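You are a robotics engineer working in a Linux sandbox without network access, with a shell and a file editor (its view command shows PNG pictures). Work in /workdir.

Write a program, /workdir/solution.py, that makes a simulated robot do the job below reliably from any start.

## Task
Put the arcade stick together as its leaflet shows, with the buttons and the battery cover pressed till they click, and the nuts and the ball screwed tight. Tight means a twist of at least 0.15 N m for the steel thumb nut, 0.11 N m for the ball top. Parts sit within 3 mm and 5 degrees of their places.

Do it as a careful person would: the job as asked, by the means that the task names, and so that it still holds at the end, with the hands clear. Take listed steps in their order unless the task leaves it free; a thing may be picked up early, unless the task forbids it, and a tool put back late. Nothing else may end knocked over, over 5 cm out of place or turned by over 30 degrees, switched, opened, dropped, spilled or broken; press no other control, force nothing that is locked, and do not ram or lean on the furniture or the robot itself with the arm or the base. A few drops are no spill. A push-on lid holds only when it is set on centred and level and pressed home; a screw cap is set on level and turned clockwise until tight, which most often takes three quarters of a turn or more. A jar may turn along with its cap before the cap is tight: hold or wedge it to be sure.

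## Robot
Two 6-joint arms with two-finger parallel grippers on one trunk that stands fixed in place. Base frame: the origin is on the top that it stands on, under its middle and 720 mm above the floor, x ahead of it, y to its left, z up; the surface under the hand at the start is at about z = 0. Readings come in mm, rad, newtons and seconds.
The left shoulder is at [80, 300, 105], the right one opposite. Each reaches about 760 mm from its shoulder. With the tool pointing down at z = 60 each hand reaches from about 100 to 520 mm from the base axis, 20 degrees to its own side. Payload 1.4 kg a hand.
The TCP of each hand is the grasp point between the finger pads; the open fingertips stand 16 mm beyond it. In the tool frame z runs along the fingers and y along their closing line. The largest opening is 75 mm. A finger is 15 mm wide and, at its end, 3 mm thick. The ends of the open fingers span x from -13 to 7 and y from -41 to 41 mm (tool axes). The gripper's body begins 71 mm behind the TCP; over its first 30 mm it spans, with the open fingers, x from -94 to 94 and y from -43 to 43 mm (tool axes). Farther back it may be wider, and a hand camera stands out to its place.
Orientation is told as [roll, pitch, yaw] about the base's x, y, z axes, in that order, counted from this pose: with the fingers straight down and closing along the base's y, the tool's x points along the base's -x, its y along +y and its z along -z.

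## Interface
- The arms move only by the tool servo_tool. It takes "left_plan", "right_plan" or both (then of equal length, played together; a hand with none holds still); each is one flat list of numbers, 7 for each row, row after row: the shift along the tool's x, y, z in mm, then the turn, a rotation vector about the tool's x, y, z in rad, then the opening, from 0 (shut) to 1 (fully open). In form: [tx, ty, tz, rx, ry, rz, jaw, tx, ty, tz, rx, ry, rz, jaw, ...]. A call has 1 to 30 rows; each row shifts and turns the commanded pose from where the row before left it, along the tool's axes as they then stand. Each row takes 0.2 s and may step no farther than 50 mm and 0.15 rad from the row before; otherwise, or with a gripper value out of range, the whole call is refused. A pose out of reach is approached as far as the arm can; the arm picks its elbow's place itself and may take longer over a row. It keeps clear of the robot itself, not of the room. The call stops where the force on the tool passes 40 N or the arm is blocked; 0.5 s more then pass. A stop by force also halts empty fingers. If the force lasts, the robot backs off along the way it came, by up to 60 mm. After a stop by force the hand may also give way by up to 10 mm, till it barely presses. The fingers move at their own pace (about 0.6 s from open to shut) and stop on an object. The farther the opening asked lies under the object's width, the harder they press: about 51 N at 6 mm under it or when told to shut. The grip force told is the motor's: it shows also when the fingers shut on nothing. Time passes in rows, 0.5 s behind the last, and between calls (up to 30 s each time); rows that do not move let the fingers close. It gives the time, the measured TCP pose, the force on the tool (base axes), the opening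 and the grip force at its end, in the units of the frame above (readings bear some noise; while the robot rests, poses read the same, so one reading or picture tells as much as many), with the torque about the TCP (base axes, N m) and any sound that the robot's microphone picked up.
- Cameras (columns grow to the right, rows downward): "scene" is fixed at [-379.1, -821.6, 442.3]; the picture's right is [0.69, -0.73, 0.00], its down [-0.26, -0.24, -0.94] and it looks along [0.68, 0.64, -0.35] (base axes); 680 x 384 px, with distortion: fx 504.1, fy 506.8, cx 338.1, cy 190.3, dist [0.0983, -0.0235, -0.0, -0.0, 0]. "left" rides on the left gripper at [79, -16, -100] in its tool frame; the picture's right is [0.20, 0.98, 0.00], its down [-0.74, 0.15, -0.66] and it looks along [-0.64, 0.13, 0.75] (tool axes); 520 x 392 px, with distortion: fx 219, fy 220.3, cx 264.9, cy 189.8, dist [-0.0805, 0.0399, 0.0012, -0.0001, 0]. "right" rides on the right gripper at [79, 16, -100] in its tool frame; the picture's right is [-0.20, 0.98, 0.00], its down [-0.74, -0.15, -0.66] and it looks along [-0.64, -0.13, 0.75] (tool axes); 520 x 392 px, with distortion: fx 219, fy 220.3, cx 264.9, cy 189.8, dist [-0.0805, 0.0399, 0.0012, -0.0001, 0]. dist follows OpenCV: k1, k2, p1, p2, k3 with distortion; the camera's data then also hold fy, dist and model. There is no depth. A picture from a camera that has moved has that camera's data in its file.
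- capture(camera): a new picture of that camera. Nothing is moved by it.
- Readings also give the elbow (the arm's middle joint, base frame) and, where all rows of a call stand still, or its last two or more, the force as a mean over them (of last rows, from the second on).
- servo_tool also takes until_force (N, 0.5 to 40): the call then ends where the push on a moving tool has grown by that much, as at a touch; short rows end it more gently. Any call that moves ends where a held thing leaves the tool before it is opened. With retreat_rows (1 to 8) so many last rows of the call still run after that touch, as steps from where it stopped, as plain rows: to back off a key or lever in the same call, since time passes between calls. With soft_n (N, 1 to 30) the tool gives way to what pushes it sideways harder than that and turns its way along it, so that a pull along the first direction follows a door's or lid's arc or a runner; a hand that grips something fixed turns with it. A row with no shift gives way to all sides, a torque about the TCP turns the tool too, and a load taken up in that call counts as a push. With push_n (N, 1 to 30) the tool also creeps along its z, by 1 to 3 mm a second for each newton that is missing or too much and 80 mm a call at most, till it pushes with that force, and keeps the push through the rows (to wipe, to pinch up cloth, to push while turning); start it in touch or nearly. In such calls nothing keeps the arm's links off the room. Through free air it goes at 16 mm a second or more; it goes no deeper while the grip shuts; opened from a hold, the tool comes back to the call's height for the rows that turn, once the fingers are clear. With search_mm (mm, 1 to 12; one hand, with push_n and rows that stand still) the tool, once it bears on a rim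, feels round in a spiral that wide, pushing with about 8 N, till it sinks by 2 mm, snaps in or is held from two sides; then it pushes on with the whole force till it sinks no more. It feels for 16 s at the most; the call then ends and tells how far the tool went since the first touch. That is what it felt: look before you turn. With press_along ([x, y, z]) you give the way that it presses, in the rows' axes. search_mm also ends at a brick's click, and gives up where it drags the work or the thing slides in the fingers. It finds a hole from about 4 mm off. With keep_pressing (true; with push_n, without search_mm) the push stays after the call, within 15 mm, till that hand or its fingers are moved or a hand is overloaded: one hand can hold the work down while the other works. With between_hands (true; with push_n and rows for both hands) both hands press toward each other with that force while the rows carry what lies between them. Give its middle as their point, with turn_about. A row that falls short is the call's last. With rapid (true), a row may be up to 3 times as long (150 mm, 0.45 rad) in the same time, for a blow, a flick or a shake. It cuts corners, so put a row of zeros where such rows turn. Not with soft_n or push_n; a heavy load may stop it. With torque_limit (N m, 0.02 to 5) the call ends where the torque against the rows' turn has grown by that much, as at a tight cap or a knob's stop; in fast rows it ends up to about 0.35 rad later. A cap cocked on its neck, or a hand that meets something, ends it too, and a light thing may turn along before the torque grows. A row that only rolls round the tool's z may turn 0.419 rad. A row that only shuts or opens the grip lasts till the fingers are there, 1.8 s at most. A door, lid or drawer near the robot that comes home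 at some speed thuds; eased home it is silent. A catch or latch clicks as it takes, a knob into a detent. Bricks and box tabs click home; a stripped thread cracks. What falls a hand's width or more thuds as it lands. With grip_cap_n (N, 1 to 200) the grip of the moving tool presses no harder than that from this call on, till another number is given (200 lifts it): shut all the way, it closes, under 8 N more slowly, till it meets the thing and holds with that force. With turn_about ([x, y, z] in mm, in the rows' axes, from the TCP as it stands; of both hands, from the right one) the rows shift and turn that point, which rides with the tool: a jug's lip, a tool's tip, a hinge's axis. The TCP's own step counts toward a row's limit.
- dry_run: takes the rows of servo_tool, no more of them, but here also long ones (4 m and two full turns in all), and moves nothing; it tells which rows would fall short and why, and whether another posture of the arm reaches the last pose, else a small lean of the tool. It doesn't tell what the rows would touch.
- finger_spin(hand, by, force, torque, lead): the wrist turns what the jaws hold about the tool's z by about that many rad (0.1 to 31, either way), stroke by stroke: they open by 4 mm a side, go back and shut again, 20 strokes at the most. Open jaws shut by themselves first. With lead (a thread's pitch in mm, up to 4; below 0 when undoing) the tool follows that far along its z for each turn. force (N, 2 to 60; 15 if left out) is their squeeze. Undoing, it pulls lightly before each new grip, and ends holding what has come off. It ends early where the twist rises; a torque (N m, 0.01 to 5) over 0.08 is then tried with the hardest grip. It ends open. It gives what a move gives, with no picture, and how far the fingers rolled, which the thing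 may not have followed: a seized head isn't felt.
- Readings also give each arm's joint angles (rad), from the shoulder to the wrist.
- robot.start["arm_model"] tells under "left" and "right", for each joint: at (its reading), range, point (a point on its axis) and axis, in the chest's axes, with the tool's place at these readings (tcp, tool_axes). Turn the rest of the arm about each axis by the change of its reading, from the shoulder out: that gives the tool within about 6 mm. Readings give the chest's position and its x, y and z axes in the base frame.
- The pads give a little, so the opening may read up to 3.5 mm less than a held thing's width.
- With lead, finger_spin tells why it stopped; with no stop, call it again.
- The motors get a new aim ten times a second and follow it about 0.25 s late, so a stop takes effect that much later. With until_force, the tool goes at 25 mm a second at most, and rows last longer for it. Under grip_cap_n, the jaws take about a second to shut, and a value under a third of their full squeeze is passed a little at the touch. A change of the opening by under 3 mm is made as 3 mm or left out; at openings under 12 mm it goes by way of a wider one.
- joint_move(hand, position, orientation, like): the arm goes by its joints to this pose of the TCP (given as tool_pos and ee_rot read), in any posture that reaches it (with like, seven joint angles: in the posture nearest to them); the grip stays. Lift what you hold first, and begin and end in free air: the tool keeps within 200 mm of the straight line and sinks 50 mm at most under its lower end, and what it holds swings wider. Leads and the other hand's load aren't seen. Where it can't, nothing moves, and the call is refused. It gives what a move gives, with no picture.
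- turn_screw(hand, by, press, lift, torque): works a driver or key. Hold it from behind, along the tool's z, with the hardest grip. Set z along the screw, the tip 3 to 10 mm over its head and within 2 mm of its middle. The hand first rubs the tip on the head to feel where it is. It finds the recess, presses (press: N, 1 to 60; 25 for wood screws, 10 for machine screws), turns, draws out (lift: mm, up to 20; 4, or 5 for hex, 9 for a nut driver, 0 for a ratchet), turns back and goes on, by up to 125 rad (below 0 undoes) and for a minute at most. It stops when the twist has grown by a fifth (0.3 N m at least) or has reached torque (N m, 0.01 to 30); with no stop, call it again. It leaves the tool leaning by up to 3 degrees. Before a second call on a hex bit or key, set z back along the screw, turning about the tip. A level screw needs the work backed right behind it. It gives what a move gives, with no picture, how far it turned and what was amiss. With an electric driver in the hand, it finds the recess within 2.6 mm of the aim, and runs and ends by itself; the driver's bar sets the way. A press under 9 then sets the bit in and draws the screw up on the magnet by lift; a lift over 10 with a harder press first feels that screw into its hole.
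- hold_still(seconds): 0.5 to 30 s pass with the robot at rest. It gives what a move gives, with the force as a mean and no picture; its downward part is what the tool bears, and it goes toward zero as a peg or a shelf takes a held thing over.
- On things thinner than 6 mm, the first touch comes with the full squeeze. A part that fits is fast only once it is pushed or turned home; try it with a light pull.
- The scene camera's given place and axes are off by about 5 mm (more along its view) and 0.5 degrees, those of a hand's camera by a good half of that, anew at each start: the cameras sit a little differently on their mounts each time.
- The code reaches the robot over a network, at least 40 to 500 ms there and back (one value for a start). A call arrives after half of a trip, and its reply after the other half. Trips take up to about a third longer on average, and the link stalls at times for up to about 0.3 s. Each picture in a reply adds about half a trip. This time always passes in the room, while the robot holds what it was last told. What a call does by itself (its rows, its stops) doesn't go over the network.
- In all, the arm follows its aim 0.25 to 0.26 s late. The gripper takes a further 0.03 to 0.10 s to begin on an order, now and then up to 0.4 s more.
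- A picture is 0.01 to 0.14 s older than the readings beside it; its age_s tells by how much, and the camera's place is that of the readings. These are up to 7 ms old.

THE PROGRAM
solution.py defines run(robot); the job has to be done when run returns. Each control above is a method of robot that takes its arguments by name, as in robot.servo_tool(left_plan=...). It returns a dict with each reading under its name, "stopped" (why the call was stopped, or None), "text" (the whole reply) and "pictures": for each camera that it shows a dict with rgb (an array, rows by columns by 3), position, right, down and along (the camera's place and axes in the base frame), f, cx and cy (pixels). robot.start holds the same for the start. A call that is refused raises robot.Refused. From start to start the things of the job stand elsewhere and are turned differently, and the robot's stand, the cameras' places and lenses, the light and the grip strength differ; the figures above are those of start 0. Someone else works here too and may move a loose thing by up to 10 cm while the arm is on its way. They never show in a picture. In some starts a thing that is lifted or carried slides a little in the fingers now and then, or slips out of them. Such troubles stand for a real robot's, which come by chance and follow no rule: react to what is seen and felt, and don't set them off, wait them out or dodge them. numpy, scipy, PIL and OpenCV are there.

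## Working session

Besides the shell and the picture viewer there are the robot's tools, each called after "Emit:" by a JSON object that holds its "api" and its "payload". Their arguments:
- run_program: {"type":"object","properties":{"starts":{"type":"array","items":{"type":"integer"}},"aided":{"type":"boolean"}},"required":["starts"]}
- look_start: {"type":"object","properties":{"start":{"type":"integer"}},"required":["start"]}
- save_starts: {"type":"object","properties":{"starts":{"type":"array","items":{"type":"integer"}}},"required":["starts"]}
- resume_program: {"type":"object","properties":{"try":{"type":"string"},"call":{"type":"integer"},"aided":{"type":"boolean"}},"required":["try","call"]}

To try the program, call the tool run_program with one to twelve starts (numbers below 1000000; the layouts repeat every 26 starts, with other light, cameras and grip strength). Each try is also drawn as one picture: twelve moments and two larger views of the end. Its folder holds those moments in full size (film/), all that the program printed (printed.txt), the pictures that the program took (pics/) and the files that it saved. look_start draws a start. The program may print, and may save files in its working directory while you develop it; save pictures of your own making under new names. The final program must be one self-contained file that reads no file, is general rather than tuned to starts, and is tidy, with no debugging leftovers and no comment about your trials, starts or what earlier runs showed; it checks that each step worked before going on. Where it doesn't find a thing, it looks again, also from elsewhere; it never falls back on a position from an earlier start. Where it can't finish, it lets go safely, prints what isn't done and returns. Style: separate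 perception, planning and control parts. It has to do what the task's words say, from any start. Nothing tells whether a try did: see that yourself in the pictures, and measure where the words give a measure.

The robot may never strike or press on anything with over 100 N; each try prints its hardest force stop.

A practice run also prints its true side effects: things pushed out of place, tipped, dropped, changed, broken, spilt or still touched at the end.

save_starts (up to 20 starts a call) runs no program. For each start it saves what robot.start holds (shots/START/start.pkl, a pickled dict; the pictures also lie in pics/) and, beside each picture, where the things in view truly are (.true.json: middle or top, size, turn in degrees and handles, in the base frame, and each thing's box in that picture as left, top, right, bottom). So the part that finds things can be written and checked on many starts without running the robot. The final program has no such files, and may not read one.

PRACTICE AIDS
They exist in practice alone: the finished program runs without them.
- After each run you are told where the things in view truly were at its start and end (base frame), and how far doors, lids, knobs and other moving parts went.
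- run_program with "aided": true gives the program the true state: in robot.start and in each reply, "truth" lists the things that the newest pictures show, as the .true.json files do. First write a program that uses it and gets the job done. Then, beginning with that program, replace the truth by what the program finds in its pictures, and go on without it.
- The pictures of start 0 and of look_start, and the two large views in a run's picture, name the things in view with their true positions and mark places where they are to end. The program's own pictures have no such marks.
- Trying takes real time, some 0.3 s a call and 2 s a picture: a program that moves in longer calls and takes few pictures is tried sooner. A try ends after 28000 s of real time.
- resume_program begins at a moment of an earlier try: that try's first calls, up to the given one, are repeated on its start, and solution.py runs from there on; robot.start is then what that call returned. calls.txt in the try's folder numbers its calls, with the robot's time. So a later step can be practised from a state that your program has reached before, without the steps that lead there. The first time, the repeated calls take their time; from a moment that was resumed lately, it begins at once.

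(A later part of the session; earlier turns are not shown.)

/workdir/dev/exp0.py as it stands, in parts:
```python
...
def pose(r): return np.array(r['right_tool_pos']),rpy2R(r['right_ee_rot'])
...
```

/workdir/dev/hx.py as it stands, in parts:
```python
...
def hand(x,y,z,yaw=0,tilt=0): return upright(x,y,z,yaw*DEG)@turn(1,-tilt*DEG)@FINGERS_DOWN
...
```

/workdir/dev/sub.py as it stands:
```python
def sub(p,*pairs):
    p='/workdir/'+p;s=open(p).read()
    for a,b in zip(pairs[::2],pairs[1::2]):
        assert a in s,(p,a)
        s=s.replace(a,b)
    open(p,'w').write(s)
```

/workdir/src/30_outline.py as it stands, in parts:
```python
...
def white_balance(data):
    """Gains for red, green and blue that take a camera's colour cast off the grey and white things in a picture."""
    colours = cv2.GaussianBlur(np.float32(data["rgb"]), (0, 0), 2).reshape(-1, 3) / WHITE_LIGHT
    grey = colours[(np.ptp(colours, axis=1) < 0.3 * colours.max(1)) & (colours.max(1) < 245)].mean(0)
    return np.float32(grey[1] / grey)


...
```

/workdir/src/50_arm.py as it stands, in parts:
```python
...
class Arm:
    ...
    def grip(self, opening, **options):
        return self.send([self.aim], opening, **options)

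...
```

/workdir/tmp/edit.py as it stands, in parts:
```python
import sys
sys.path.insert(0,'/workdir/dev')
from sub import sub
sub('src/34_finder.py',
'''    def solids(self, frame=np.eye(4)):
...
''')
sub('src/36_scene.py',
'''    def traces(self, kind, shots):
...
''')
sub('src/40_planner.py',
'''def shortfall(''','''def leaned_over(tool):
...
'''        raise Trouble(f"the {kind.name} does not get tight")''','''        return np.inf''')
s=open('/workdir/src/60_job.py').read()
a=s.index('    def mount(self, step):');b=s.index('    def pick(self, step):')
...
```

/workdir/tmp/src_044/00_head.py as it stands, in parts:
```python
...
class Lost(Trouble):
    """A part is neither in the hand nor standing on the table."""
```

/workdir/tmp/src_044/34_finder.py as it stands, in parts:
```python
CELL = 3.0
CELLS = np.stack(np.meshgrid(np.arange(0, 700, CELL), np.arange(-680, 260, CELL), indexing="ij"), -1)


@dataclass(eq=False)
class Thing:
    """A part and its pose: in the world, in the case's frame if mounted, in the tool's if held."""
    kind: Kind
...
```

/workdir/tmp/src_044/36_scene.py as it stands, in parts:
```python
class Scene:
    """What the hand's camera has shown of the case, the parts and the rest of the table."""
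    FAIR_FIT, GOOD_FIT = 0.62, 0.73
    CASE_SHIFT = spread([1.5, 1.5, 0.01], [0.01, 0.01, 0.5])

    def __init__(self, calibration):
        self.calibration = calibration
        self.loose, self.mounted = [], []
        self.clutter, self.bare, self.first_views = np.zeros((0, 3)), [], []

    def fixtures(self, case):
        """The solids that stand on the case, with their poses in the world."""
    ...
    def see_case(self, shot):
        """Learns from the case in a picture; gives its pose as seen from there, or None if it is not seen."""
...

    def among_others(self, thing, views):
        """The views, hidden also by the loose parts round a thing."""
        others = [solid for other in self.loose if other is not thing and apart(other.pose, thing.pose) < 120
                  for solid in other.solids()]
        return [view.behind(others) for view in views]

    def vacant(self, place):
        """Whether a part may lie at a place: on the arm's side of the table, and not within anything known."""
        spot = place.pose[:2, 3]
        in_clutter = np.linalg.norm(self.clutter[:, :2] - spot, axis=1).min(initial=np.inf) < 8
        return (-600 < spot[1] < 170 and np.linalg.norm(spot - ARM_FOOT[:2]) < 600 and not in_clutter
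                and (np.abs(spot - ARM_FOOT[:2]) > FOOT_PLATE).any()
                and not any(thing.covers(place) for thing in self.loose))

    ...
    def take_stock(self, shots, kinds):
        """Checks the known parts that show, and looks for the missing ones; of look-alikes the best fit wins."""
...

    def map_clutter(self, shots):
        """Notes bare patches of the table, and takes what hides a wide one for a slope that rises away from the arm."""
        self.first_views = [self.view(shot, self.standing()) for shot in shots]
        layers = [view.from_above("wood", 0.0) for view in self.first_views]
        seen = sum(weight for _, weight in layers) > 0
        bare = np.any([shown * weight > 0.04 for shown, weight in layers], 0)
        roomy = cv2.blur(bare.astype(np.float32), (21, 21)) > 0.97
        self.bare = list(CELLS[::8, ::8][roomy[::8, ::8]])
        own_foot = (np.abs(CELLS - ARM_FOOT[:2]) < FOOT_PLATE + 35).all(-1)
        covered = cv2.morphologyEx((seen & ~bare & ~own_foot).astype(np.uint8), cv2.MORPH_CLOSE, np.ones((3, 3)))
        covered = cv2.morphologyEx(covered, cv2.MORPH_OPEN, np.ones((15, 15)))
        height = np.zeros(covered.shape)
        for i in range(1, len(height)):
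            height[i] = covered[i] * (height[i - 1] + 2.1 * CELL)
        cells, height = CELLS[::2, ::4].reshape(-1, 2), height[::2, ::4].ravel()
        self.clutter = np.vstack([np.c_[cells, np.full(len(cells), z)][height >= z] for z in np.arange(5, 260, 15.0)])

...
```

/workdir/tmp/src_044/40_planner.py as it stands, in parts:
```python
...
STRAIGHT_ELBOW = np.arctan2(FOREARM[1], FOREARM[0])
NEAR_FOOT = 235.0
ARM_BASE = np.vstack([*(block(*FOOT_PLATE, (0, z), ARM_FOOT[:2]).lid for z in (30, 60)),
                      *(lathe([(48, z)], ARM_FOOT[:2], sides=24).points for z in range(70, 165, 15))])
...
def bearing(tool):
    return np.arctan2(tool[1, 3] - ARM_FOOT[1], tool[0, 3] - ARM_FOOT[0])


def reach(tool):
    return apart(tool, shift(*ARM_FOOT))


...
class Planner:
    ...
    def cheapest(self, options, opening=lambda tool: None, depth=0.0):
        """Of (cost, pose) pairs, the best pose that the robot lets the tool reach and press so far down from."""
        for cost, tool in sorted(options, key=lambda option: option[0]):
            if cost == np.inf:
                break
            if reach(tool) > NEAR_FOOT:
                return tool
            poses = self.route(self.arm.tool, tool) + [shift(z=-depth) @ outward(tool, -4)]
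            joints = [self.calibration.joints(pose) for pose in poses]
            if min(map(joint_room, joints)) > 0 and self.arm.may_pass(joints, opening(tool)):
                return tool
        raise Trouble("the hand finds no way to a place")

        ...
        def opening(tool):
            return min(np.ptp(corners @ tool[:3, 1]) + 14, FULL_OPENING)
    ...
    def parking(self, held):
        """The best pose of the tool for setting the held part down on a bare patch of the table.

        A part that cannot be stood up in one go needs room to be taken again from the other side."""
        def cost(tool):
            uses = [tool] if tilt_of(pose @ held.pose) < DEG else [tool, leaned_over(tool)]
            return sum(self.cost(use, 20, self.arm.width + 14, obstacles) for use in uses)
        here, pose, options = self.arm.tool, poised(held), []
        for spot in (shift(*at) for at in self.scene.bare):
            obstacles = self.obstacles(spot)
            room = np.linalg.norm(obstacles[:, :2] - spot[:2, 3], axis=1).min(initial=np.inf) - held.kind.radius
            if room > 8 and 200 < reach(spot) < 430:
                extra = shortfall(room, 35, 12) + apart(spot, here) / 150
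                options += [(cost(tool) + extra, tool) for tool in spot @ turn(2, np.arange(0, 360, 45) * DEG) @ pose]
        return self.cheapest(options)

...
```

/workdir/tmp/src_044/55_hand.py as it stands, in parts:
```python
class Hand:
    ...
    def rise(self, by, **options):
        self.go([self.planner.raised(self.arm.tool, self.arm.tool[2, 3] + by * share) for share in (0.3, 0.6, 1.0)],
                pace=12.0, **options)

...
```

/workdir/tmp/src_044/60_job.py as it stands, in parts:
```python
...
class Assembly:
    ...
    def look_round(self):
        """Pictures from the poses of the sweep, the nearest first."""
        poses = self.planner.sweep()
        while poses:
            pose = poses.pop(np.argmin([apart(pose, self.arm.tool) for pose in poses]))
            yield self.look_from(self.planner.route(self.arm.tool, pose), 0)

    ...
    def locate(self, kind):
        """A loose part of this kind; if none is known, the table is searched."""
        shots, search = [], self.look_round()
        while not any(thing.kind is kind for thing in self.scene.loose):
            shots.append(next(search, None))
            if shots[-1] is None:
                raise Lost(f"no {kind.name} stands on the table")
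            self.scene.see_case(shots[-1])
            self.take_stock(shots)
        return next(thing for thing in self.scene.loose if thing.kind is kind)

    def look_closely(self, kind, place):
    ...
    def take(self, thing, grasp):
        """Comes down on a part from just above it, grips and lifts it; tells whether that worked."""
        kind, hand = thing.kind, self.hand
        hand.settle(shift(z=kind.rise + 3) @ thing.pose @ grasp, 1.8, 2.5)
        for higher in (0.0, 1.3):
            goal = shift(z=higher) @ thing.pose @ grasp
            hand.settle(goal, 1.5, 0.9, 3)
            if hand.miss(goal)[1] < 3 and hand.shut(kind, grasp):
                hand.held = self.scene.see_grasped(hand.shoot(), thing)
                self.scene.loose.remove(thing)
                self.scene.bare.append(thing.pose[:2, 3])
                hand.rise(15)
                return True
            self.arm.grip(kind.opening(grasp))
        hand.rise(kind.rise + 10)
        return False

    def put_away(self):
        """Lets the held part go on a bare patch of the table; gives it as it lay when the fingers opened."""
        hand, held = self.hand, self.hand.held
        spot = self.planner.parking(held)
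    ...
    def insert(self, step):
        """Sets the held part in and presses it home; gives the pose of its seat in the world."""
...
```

```bash
cd /workdir; python - <<'EOF'
import sys
sys.path.insert(0,'/workdir/dev')
from sub import sub
sub('src/40_planner.py','''NEAR_FOOT = 235.0
''','''NEAR_FOOT, NEAR_TRUNK = 235.0, 62 * DEG     # the reach under which, and the bearing from which, the arm is cramped
''','''            if reach(tool) > NEAR_FOOT:
                return tool
''','''            if reach(tool) > NEAR_FOOT and bearing(tool) < NEAR_TRUNK:
                return tool
''','''            if room > 8 and 200 < reach(spot) < 430:
''','''            if room > 8 and 200 < reach(spot) < 430 and abs(bearing(spot)) < NEAR_TRUNK:
''')
sub('src/36_scene.py','''    FAIR_FIT, GOOD_FIT = 0.62, 0.73
''','''    FAIR_FIT, GOOD_FIT, SURE_FIT = 0.62, 0.73, 0.9
''','''    def map_clutter(self, shots):
''','''    def dismiss(self, thing):
        """Forgets a part that the fingers did not find, and takes nothing that shows there for one again."""
        self.loose.remove(thing)
        self.clutter = np.vstack([self.clutter, thing.pose[:3, 3]])

    def map_clutter(self, shots):
''','''        self.bare = list(CELLS[::8, ::8][roomy[::8, ::8]])
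''','''        self.bare = [at for at in CELLS[::8, ::8][roomy[::8, ::8]] if at[1] > TABLE_SIDES[0] + 50]
''','''        return (-600 < spot[1] < 170 and np.linalg.norm(spot - ARM_FOOT[:2]) < 600 and not in_clutter
                and (np.abs(spot - ARM_FOOT[:2]) > FOOT_PLATE).any()
''','''        return (TABLE_SIDES[0] < spot[1] < TABLE_SIDES[1] and np.linalg.norm(spot - ARM_FOOT[:2]) < 600
                and (np.abs(spot - ARM_FOOT[:2]) > FOOT_PLATE).any() and not in_clutter
''','''"""Whether a part may lie at a place: on the arm's side of the table, and not within anything known."""''','''"""Whether a part may lie at a place: on the arm's share of the table, and not within anything known."""''')
sub('src/34_finder.py','''indexing="ij"), -1)


@dataclass(eq=False)
class Thing''','''indexing="ij"), -1)
TABLE_SIDES = (-600, 170)   # the y of the table's edge, and of the end of the arm's share of it


@dataclass(eq=False)
class Thing''')
sub('src/60_job.py','''        """A loose part of this kind; if none is known, the table is searched."""
        shots, search = [], self.look_round()
        while not any(thing.kind is kind for thing in self.scene.loose):
            shots.append(next(search, None))
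            if shots[-1] is None:
                raise Lost(f"no {kind.name} stands on the table")
            self.scene.see_case(shots[-1])
            self.take_stock(shots)
        return next(thing for thing in self.scene.loose if thing.kind is kind)
''','''        """A loose part of this kind; if none is known, the table is searched till one shows clearly."""
        scene, shots = self.scene, []
        if not scene.known(kind):
            for shot in self.look_round():
                shots.append(shot)
                scene.see_case(shot)
                scene.loose = [thing for thing in scene.loose if thing.kind is not kind]
                self.take_stock(shots)
                if any(thing.score > scene.SURE_FIT for thing in scene.known(kind)):
                    break
        if not scene.known(kind):
            raise Lost(f"no {kind.name} stands on the table")
        return scene.known(kind)[0]
''','''                return True
            self.arm.grip(kind.opening(grasp))
        hand.rise(kind.rise + 10)
''','''                return True
            empty = self.arm.width < 4
            self.arm.grip(kind.opening(grasp))
            if empty:
                self.scene.dismiss(thing)
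                break
        hand.rise(kind.rise + 10)
''')
sub('src/36_scene.py','''    def among_others(self''','''    def known(self, kind):
        return [thing for thing in self.loose if thing.kind is kind]

    def among_others(self''')
EOF
awk 'length>120{print FILENAME": "FNR}' src/*.py
cat > dev/t49.py <<'EOF'
"""camera traits of saved starts"""
import glob,cv2,numpy as np,re,sys
from lib import white_balance
F={}
for f in sorted(glob.glob('/workdir/runs/*/pics/000_right.png'))+glob.glob('/workdir/shots/*/pics/000_right.png'):
    n=int(re.search(r'(?:start|shots/)(\d+)',f).group(1));F.setdefault(n,f)
R=[]
for n,f in F.items():
    im=cv2.imread(f)[:,:,::-1].copy();g=im.astype(np.float32).mean(2);w=np.log(white_balance(dict(rgb=im)))
    hp=g-cv2.GaussianBlur(g,(0,0),1.5);grain=np.median(np.abs(hp))*1.48
    G=lambda s:np.hypot(*(cv2.Sobel(cv2.GaussianBlur(g,(0,0),s),cv2.CV_32F,d,1-d) for d in (0,1)))
    a,b=G(.5),G(2.);m=b>np.percentile(b,97);sharp=np.percentile(a[m],80)/np.percentile(b[m],80)
    hsv=cv2.cvtColor(cv2.GaussianBlur(im,(0,0),2).astype(np.float32)/255*np.exp(w),cv2.COLOR_RGB2HSV);t=(abs(hsv[...,0]-38)<4)&(hsv[...,1]>.4)&(hsv[...,2]>.3)
    R.append([n,w[0],w[2],g.mean(),g[335:385,170:400].mean(),grain,sharp,np.median(hsv[...,1][t]),np.median(hsv[...,2][t])])
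R=np.array(R);np.set_printoptions(precision=2,suppress=True,linewidth=200);print(len(R))
for c,nm in enumerate('r b mean hand grain sharp sat val'.split(),1):
    o=np.argsort(R[:,c]);print(nm,'med %.2f'%np.median(R[:,c]),'low',*[f'{R[i,0]:.0f}:{R[i,c]:.2f}' for i in o[:5]],'| high',*[f'{R[i,0]:.0f}:{R[i,c]:.2f}' for i in o[::-1][:5]])
EOF
```

```text
(no output)
```

Emit:
{"api": "save_starts", "payload": {"starts": [220,221,222,223,224,225,226,227,228,229,230,231,232,233,234,235,236,237,238,239]}}

```text
shots/220: start.pkl, pics/000_scene.true.json, pics/000_right.true.json, pics/000_left.true.json
shots/221: start.pkl, pics/000_scene.true.json, pics/000_right.true.json, pics/000_left.true.json
shots/222: start.pkl, pics/000_scene.true.json, pics/000_right.true.json, pics/000_left.true.json
shots/223: start.pkl, pics/000_scene.true.json, pics/000_right.true.json, pics/000_left.true.json
shots/224: start.pkl, pics/000_scene.true.json, pics/000_right.true.json, pics/000_left.true.json
shots/225: start.pkl, pics/000_scene.true.json, pics/000_right.true.json, pics/000_left.true.json
shots/226: start.pkl, pics/000_scene.true.json, pics/000_right.true.json, pics/000_left.true.json
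shots/227: start.pkl, pics/000_scene.true.json, pics/000_right.true.json, pics/000_left.true.json
shots/228: start.pkl, pics/000_scene.true.json, pics/000_right.true.json, pics/000_left.true.json
shots/229: start.pkl, pics/000_scene.true.json, pics/000_right.true.json, pics/000_left.true.json
shots/230: start.pkl, pics/000_scene.true.json, pics/000_right.true.json, pics/000_left.true.json
shots/231: start.pkl, pics/000_scene.true.json, pics/000_right.true.json, pics/000_left.true.json
shots/232: start.pkl, pics/000_scene.true.json, pics/000_right.true.json, pics/000_left.true.json
shots/233: start.pkl, pics/000_scene.true.json, pics/000_right.true.json, pics/000_left.true.json
shots/234: start.pkl, pics/000_scene.true.json, pics/000_right.true.json, pics/000_left.true.json
shots/235: start.pkl, pics/000_scene.true.json, pics/000_right.true.json, pics/000_left.true.json
shots/236: start.pkl, pics/000_scene.true.json, pics/000_right.true.json, pics/000_left.true.json
shots/237: start.pkl, pics/000_scene.true.json, pics/000_right.true.json, pics/000_left.true.json
shots/238: start.pkl, pics/000_scene.true.json, pics/000_right.true.json, pics/000_left.true.json
shots/239: start.pkl, pics/000_scene.true.json, pics/000_right.true.json, pics/000_left.true.json
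```

Emit:
{"api": "save_starts", "payload": {"starts": [240,241,242,243,244,245,246,247,248,249,250,251,252,253,254,255,256,257,258,259]}}

```text
shots/240: start.pkl, pics/000_scene.true.json, pics/000_right.true.json, pics/000_left.true.json
shots/241: start.pkl, pics/000_scene.true.json, pics/000_right.true.json, pics/000_left.true.json
shots/242: start.pkl, pics/000_scene.true.json, pics/000_right.true.json, pics/000_left.true.json
shots/243: start.pkl, pics/000_scene.true.json, pics/000_right.true.json, pics/000_left.true.json
shots/244: start.pkl, pics/000_scene.true.json, pics/000_right.true.json, pics/000_left.true.json
shots/245: start.pkl, pics/000_scene.true.json, pics/000_right.true.json, pics/000_left.true.json
shots/246: start.pkl, pics/000_scene.true.json, pics/000_right.true.json, pics/000_left.true.json
shots/247: start.pkl, pics/000_scene.true.json, pics/000_right.true.json, pics/000_left.true.json
shots/248: start.pkl, pics/000_scene.true.json, pics/000_right.true.json, pics/000_left.true.json
shots/249: start.pkl, pics/000_scene.true.json, pics/000_right.true.json, pics/000_left.true.json
shots/250: start.pkl, pics/000_scene.true.json, pics/000_right.true.json, pics/000_left.true.json
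shots/251: start.pkl, pics/000_scene.true.json, pics/000_right.true.json, pics/000_left.true.json
shots/252: start.pkl, pics/000_scene.true.json, pics/000_right.true.json, pics/000_left.true.json
shots/253: start.pkl, pics/000_scene.true.json, pics/000_right.true.json, pics/000_left.true.json
shots/254: start.pkl, pics/000_scene.true.json, pics/000_right.true.json, pics/000_left.true.json
shots/255: start.pkl, pics/000_scene.true.json, pics/000_right.true.json, pics/000_left.true.json
shots/256: start.pkl, pics/000_scene.true.json, pics/000_right.true.json, pics/000_left.true.json
shots/257: start.pkl, pics/000_scene.true.json, pics/000_right.true.json, pics/000_left.true.json
shots/258: start.pkl, pics/000_scene.true.json, pics/000_right.true.json, pics/000_left.true.json
shots/259: start.pkl, pics/000_scene.true.json, pics/000_right.true.json, pics/000_left.true.json
```

Emit:
{"api": "save_starts", "payload": {"starts": [260,261,262,263,264,265,266,267,268,269,270,271,272,273,274,275,276,277,278,279]}}

```text
shots/260: start.pkl, pics/000_scene.true.json, pics/000_right.true.json, pics/000_left.true.json
shots/261: start.pkl, pics/000_scene.true.json, pics/000_right.true.json, pics/000_left.true.json
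shots/262: start.pkl, pics/000_scene.true.json, pics/000_right.true.json, pics/000_left.true.json
shots/263: start.pkl, pics/000_scene.true.json, pics/000_right.true.json, pics/000_left.true.json
shots/264: start.pkl, pics/000_scene.true.json, pics/000_right.true.json, pics/000_left.true.json
shots/265: start.pkl, pics/000_scene.true.json, pics/000_right.true.json, pics/000_left.true.json
shots/266: start.pkl, pics/000_scene.true.json, pics/000_right.true.json, pics/000_left.true.json
shots/267: start.pkl, pics/000_scene.true.json, pics/000_right.true.json, pics/000_left.true.json
shots/268: start.pkl, pics/000_scene.true.json, pics/000_right.true.json, pics/000_left.true.json
shots/269: start.pkl, pics/000_scene.true.json, pics/000_right.true.json, pics/000_left.true.json
shots/270: start.pkl, pics/000_scene.true.json, pics/000_right.true.json, pics/000_left.true.json
shots/271: start.pkl, pics/000_scene.true.json, pics/000_right.true.json, pics/000_left.true.json
shots/272: start.pkl, pics/000_scene.true.json, pics/000_right.true.json, pics/000_left.true.json
shots/273: start.pkl, pics/000_scene.true.json, pics/000_right.true.json, pics/000_left.true.json
shots/274: start.pkl, pics/000_scene.true.json, pics/000_right.true.json, pics/000_left.true.json
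shots/275: start.pkl, pics/000_scene.true.json, pics/000_right.true.json, pics/000_left.true.json
shots/276: start.pkl, pics/000_scene.true.json, pics/000_right.true.json, pics/000_left.true.json
shots/277: start.pkl, pics/000_scene.true.json, pics/000_right.true.json, pics/000_left.true.json
shots/278: start.pkl, pics/000_scene.true.json, pics/000_right.true.json, pics/000_left.true.json
shots/279: start.pkl, pics/000_scene.true.json, pics/000_right.true.json, pics/000_left.true.json
```

Emit:
{"api": "save_starts", "payload": {"starts": [280,281,282,283,284,285,286,287,288,289,290,291,292,293,294,295,296,297,298,299]}}

```text
shots/280: start.pkl, pics/000_scene.true.json, pics/000_right.true.json, pics/000_left.true.json
shots/281: start.pkl, pics/000_scene.true.json, pics/000_right.true.json, pics/000_left.true.json
shots/282: start.pkl, pics/000_scene.true.json, pics/000_right.true.json, pics/000_left.true.json
shots/283: start.pkl, pics/000_scene.true.json, pics/000_right.true.json, pics/000_left.true.json
shots/284: start.pkl, pics/000_scene.true.json, pics/000_right.true.json, pics/000_left.true.json
shots/285: start.pkl, pics/000_scene.true.json, pics/000_right.true.json, pics/000_left.true.json
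shots/286: start.pkl, pics/000_scene.true.json, pics/000_right.true.json, pics/000_left.true.json
shots/287: start.pkl, pics/000_scene.true.json, pics/000_right.true.json, pics/000_left.true.json
shots/288: start.pkl, pics/000_scene.true.json, pics/000_right.true.json, pics/000_left.true.json
shots/289: start.pkl, pics/000_scene.true.json, pics/000_right.true.json, pics/000_left.true.json
shots/290: start.pkl, pics/000_scene.true.json, pics/000_right.true.json, pics/000_left.true.json
shots/291: start.pkl, pics/000_scene.true.json, pics/000_right.true.json, pics/000_left.true.json
shots/292: start.pkl, pics/000_scene.true.json, pics/000_right.true.json, pics/000_left.true.json
shots/293: start.pkl, pics/000_scene.true.json, pics/000_right.true.json, pics/000_left.true.json
shots/294: start.pkl, pics/000_scene.true.json, pics/000_right.true.json, pics/000_left.true.json
shots/295: start.pkl, pics/000_scene.true.json, pics/000_right.true.json, pics/000_left.true.json
shots/296: start.pkl, pics/000_scene.true.json, pics/000_right.true.json, pics/000_left.true.json
shots/297: start.pkl, pics/000_scene.true.json, pics/000_right.true.json, pics/000_left.true.json
shots/298: start.pkl, pics/000_scene.true.json, pics/000_right.true.json, pics/000_left.true.json
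shots/299: start.pkl, pics/000_scene.true.json, pics/000_right.true.json, pics/000_left.true.json
```

Emit:
{"api": "save_starts", "payload": {"starts": [300,301,302,303,304,305,306,307,308,309,310,311,312,313,314,315,316,317,318,319]}}

```text
shots/300: start.pkl, pics/000_scene.true.json, pics/000_right.true.json, pics/000_left.true.json
shots/301: start.pkl, pics/000_scene.true.json, pics/000_right.true.json, pics/000_left.true.json
shots/302: start.pkl, pics/000_scene.true.json, pics/000_right.true.json, pics/000_left.true.json
shots/303: start.pkl, pics/000_scene.true.json, pics/000_right.true.json, pics/000_left.true.json
shots/304: start.pkl, pics/000_scene.true.json, pics/000_right.true.json, pics/000_left.true.json
shots/305: start.pkl, pics/000_scene.true.json, pics/000_right.true.json, pics/000_left.true.json
shots/306: start.pkl, pics/000_scene.true.json, pics/000_right.true.json, pics/000_left.true.json
shots/307: start.pkl, pics/000_scene.true.json, pics/000_right.true.json, pics/000_left.true.json
shots/308: start.pkl, pics/000_scene.true.json, pics/000_right.true.json, pics/000_left.true.json
shots/309: start.pkl, pics/000_scene.true.json, pics/000_right.true.json, pics/000_left.true.json
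shots/310: start.pkl, pics/000_scene.true.json, pics/000_right.true.json, pics/000_left.true.json
shots/311: start.pkl, pics/000_scene.true.json, pics/000_right.true.json, pics/000_left.true.json
shots/312: start.pkl, pics/000_scene.true.json, pics/000_right.true.json, pics/000_left.true.json
shots/313: start.pkl, pics/000_scene.true.json, pics/000_right.true.json, pics/000_left.true.json
shots/314: start.pkl, pics/000_scene.true.json, pics/000_right.true.json, pics/000_left.true.json
shots/315: start.pkl, pics/000_scene.true.json, pics/000_right.true.json, pics/000_left.true.json
shots/316: start.pkl, pics/000_scene.true.json, pics/000_right.true.json, pics/000_left.true.json
shots/317: start.pkl, pics/000_scene.true.json, pics/000_right.true.json, pics/000_left.true.json
shots/318: start.pkl, pics/000_scene.true.json, pics/000_right.true.json, pics/000_left.true.json
shots/319: start.pkl, pics/000_scene.true.json, pics/000_right.true.json, pics/000_left.true.json
```

```bash
cd /workdir; wc -l src/*.py; cat dev/t49.py
```

```text
   30 src/00_head.py
  198 src/10_geometry.py
  151 src/20_kit.py
  181 src/30_outline.py
  162 src/32_calibration.py
  166 src/34_finder.py
   61 src/35_fallen.py
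  200 src/36_scene.py
  266 src/40_planner.py
  117 src/50_arm.py
  126 src/55_hand.py
  302 src/60_job.py
 1960 total
"""camera traits of saved starts"""
import glob,cv2,numpy as np,re,sys
from lib import white_balance
F={}
for f in sorted(glob.glob('/workdir/runs/*/pics/000_right.png'))+glob.glob('/workdir/shots/*/pics/000_right.png'):
    n=int(re.search(r'(?:start|shots/)(\d+)',f).group(1));F.setdefault(n,f)
R=[]
for n,f in F.items():
    im=cv2.imread(f)[:,:,::-1].copy();g=im.astype(np.float32).mean(2);w=np.log(white_balance(dict(rgb=im)))
    hp=g-cv2.GaussianBlur(g,(0,0),1.5);grain=np.median(np.abs(hp))*1.48
    G=lambda s:np.hypot(*(cv2.Sobel(cv2.GaussianBlur(g,(0,0),s),cv2.CV_32F,d,1-d) for d in (0,1)))
    a,b=G(.5),G(2.);m=b>np.percentile(b,97);sharp=np.percentile(a[m],80)/np.percentile(b[m],80)
    hsv=cv2.cvtColor(cv2.GaussianBlur(im,(0,0),2).astype(np.float32)/255*np.exp(w),cv2.COLOR_RGB2HSV);t=(abs(hsv[...,0]-38)<4)&(hsv[...,1]>.4)&(hsv[...,2]>.3)
    R.append([n,w[0],w[2],g.mean(),g[335:385,170:400].mean(),grain,sharp,np.median(hsv[...,1][t]),np.median(hsv[...,2][t])])
R=np.array(R);np.set_printoptions(precision=2,suppress=True,linewidth=200);print(len(R))
for c,nm in enumerate('r b mean hand grain sharp sat val'.split(),1):
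    o=np.argsort(R[:,c]);print(nm,'med %.2f'%np.median(R[:,c]),'low',*[f'{R[i,0]:.0f}:{R[i,c]:.2f}' for i in o[:5]],'| high',*[f'{R[i,0]:.0f}:{R[i,c]:.2f}' for i in o[::-1][:5]])
```

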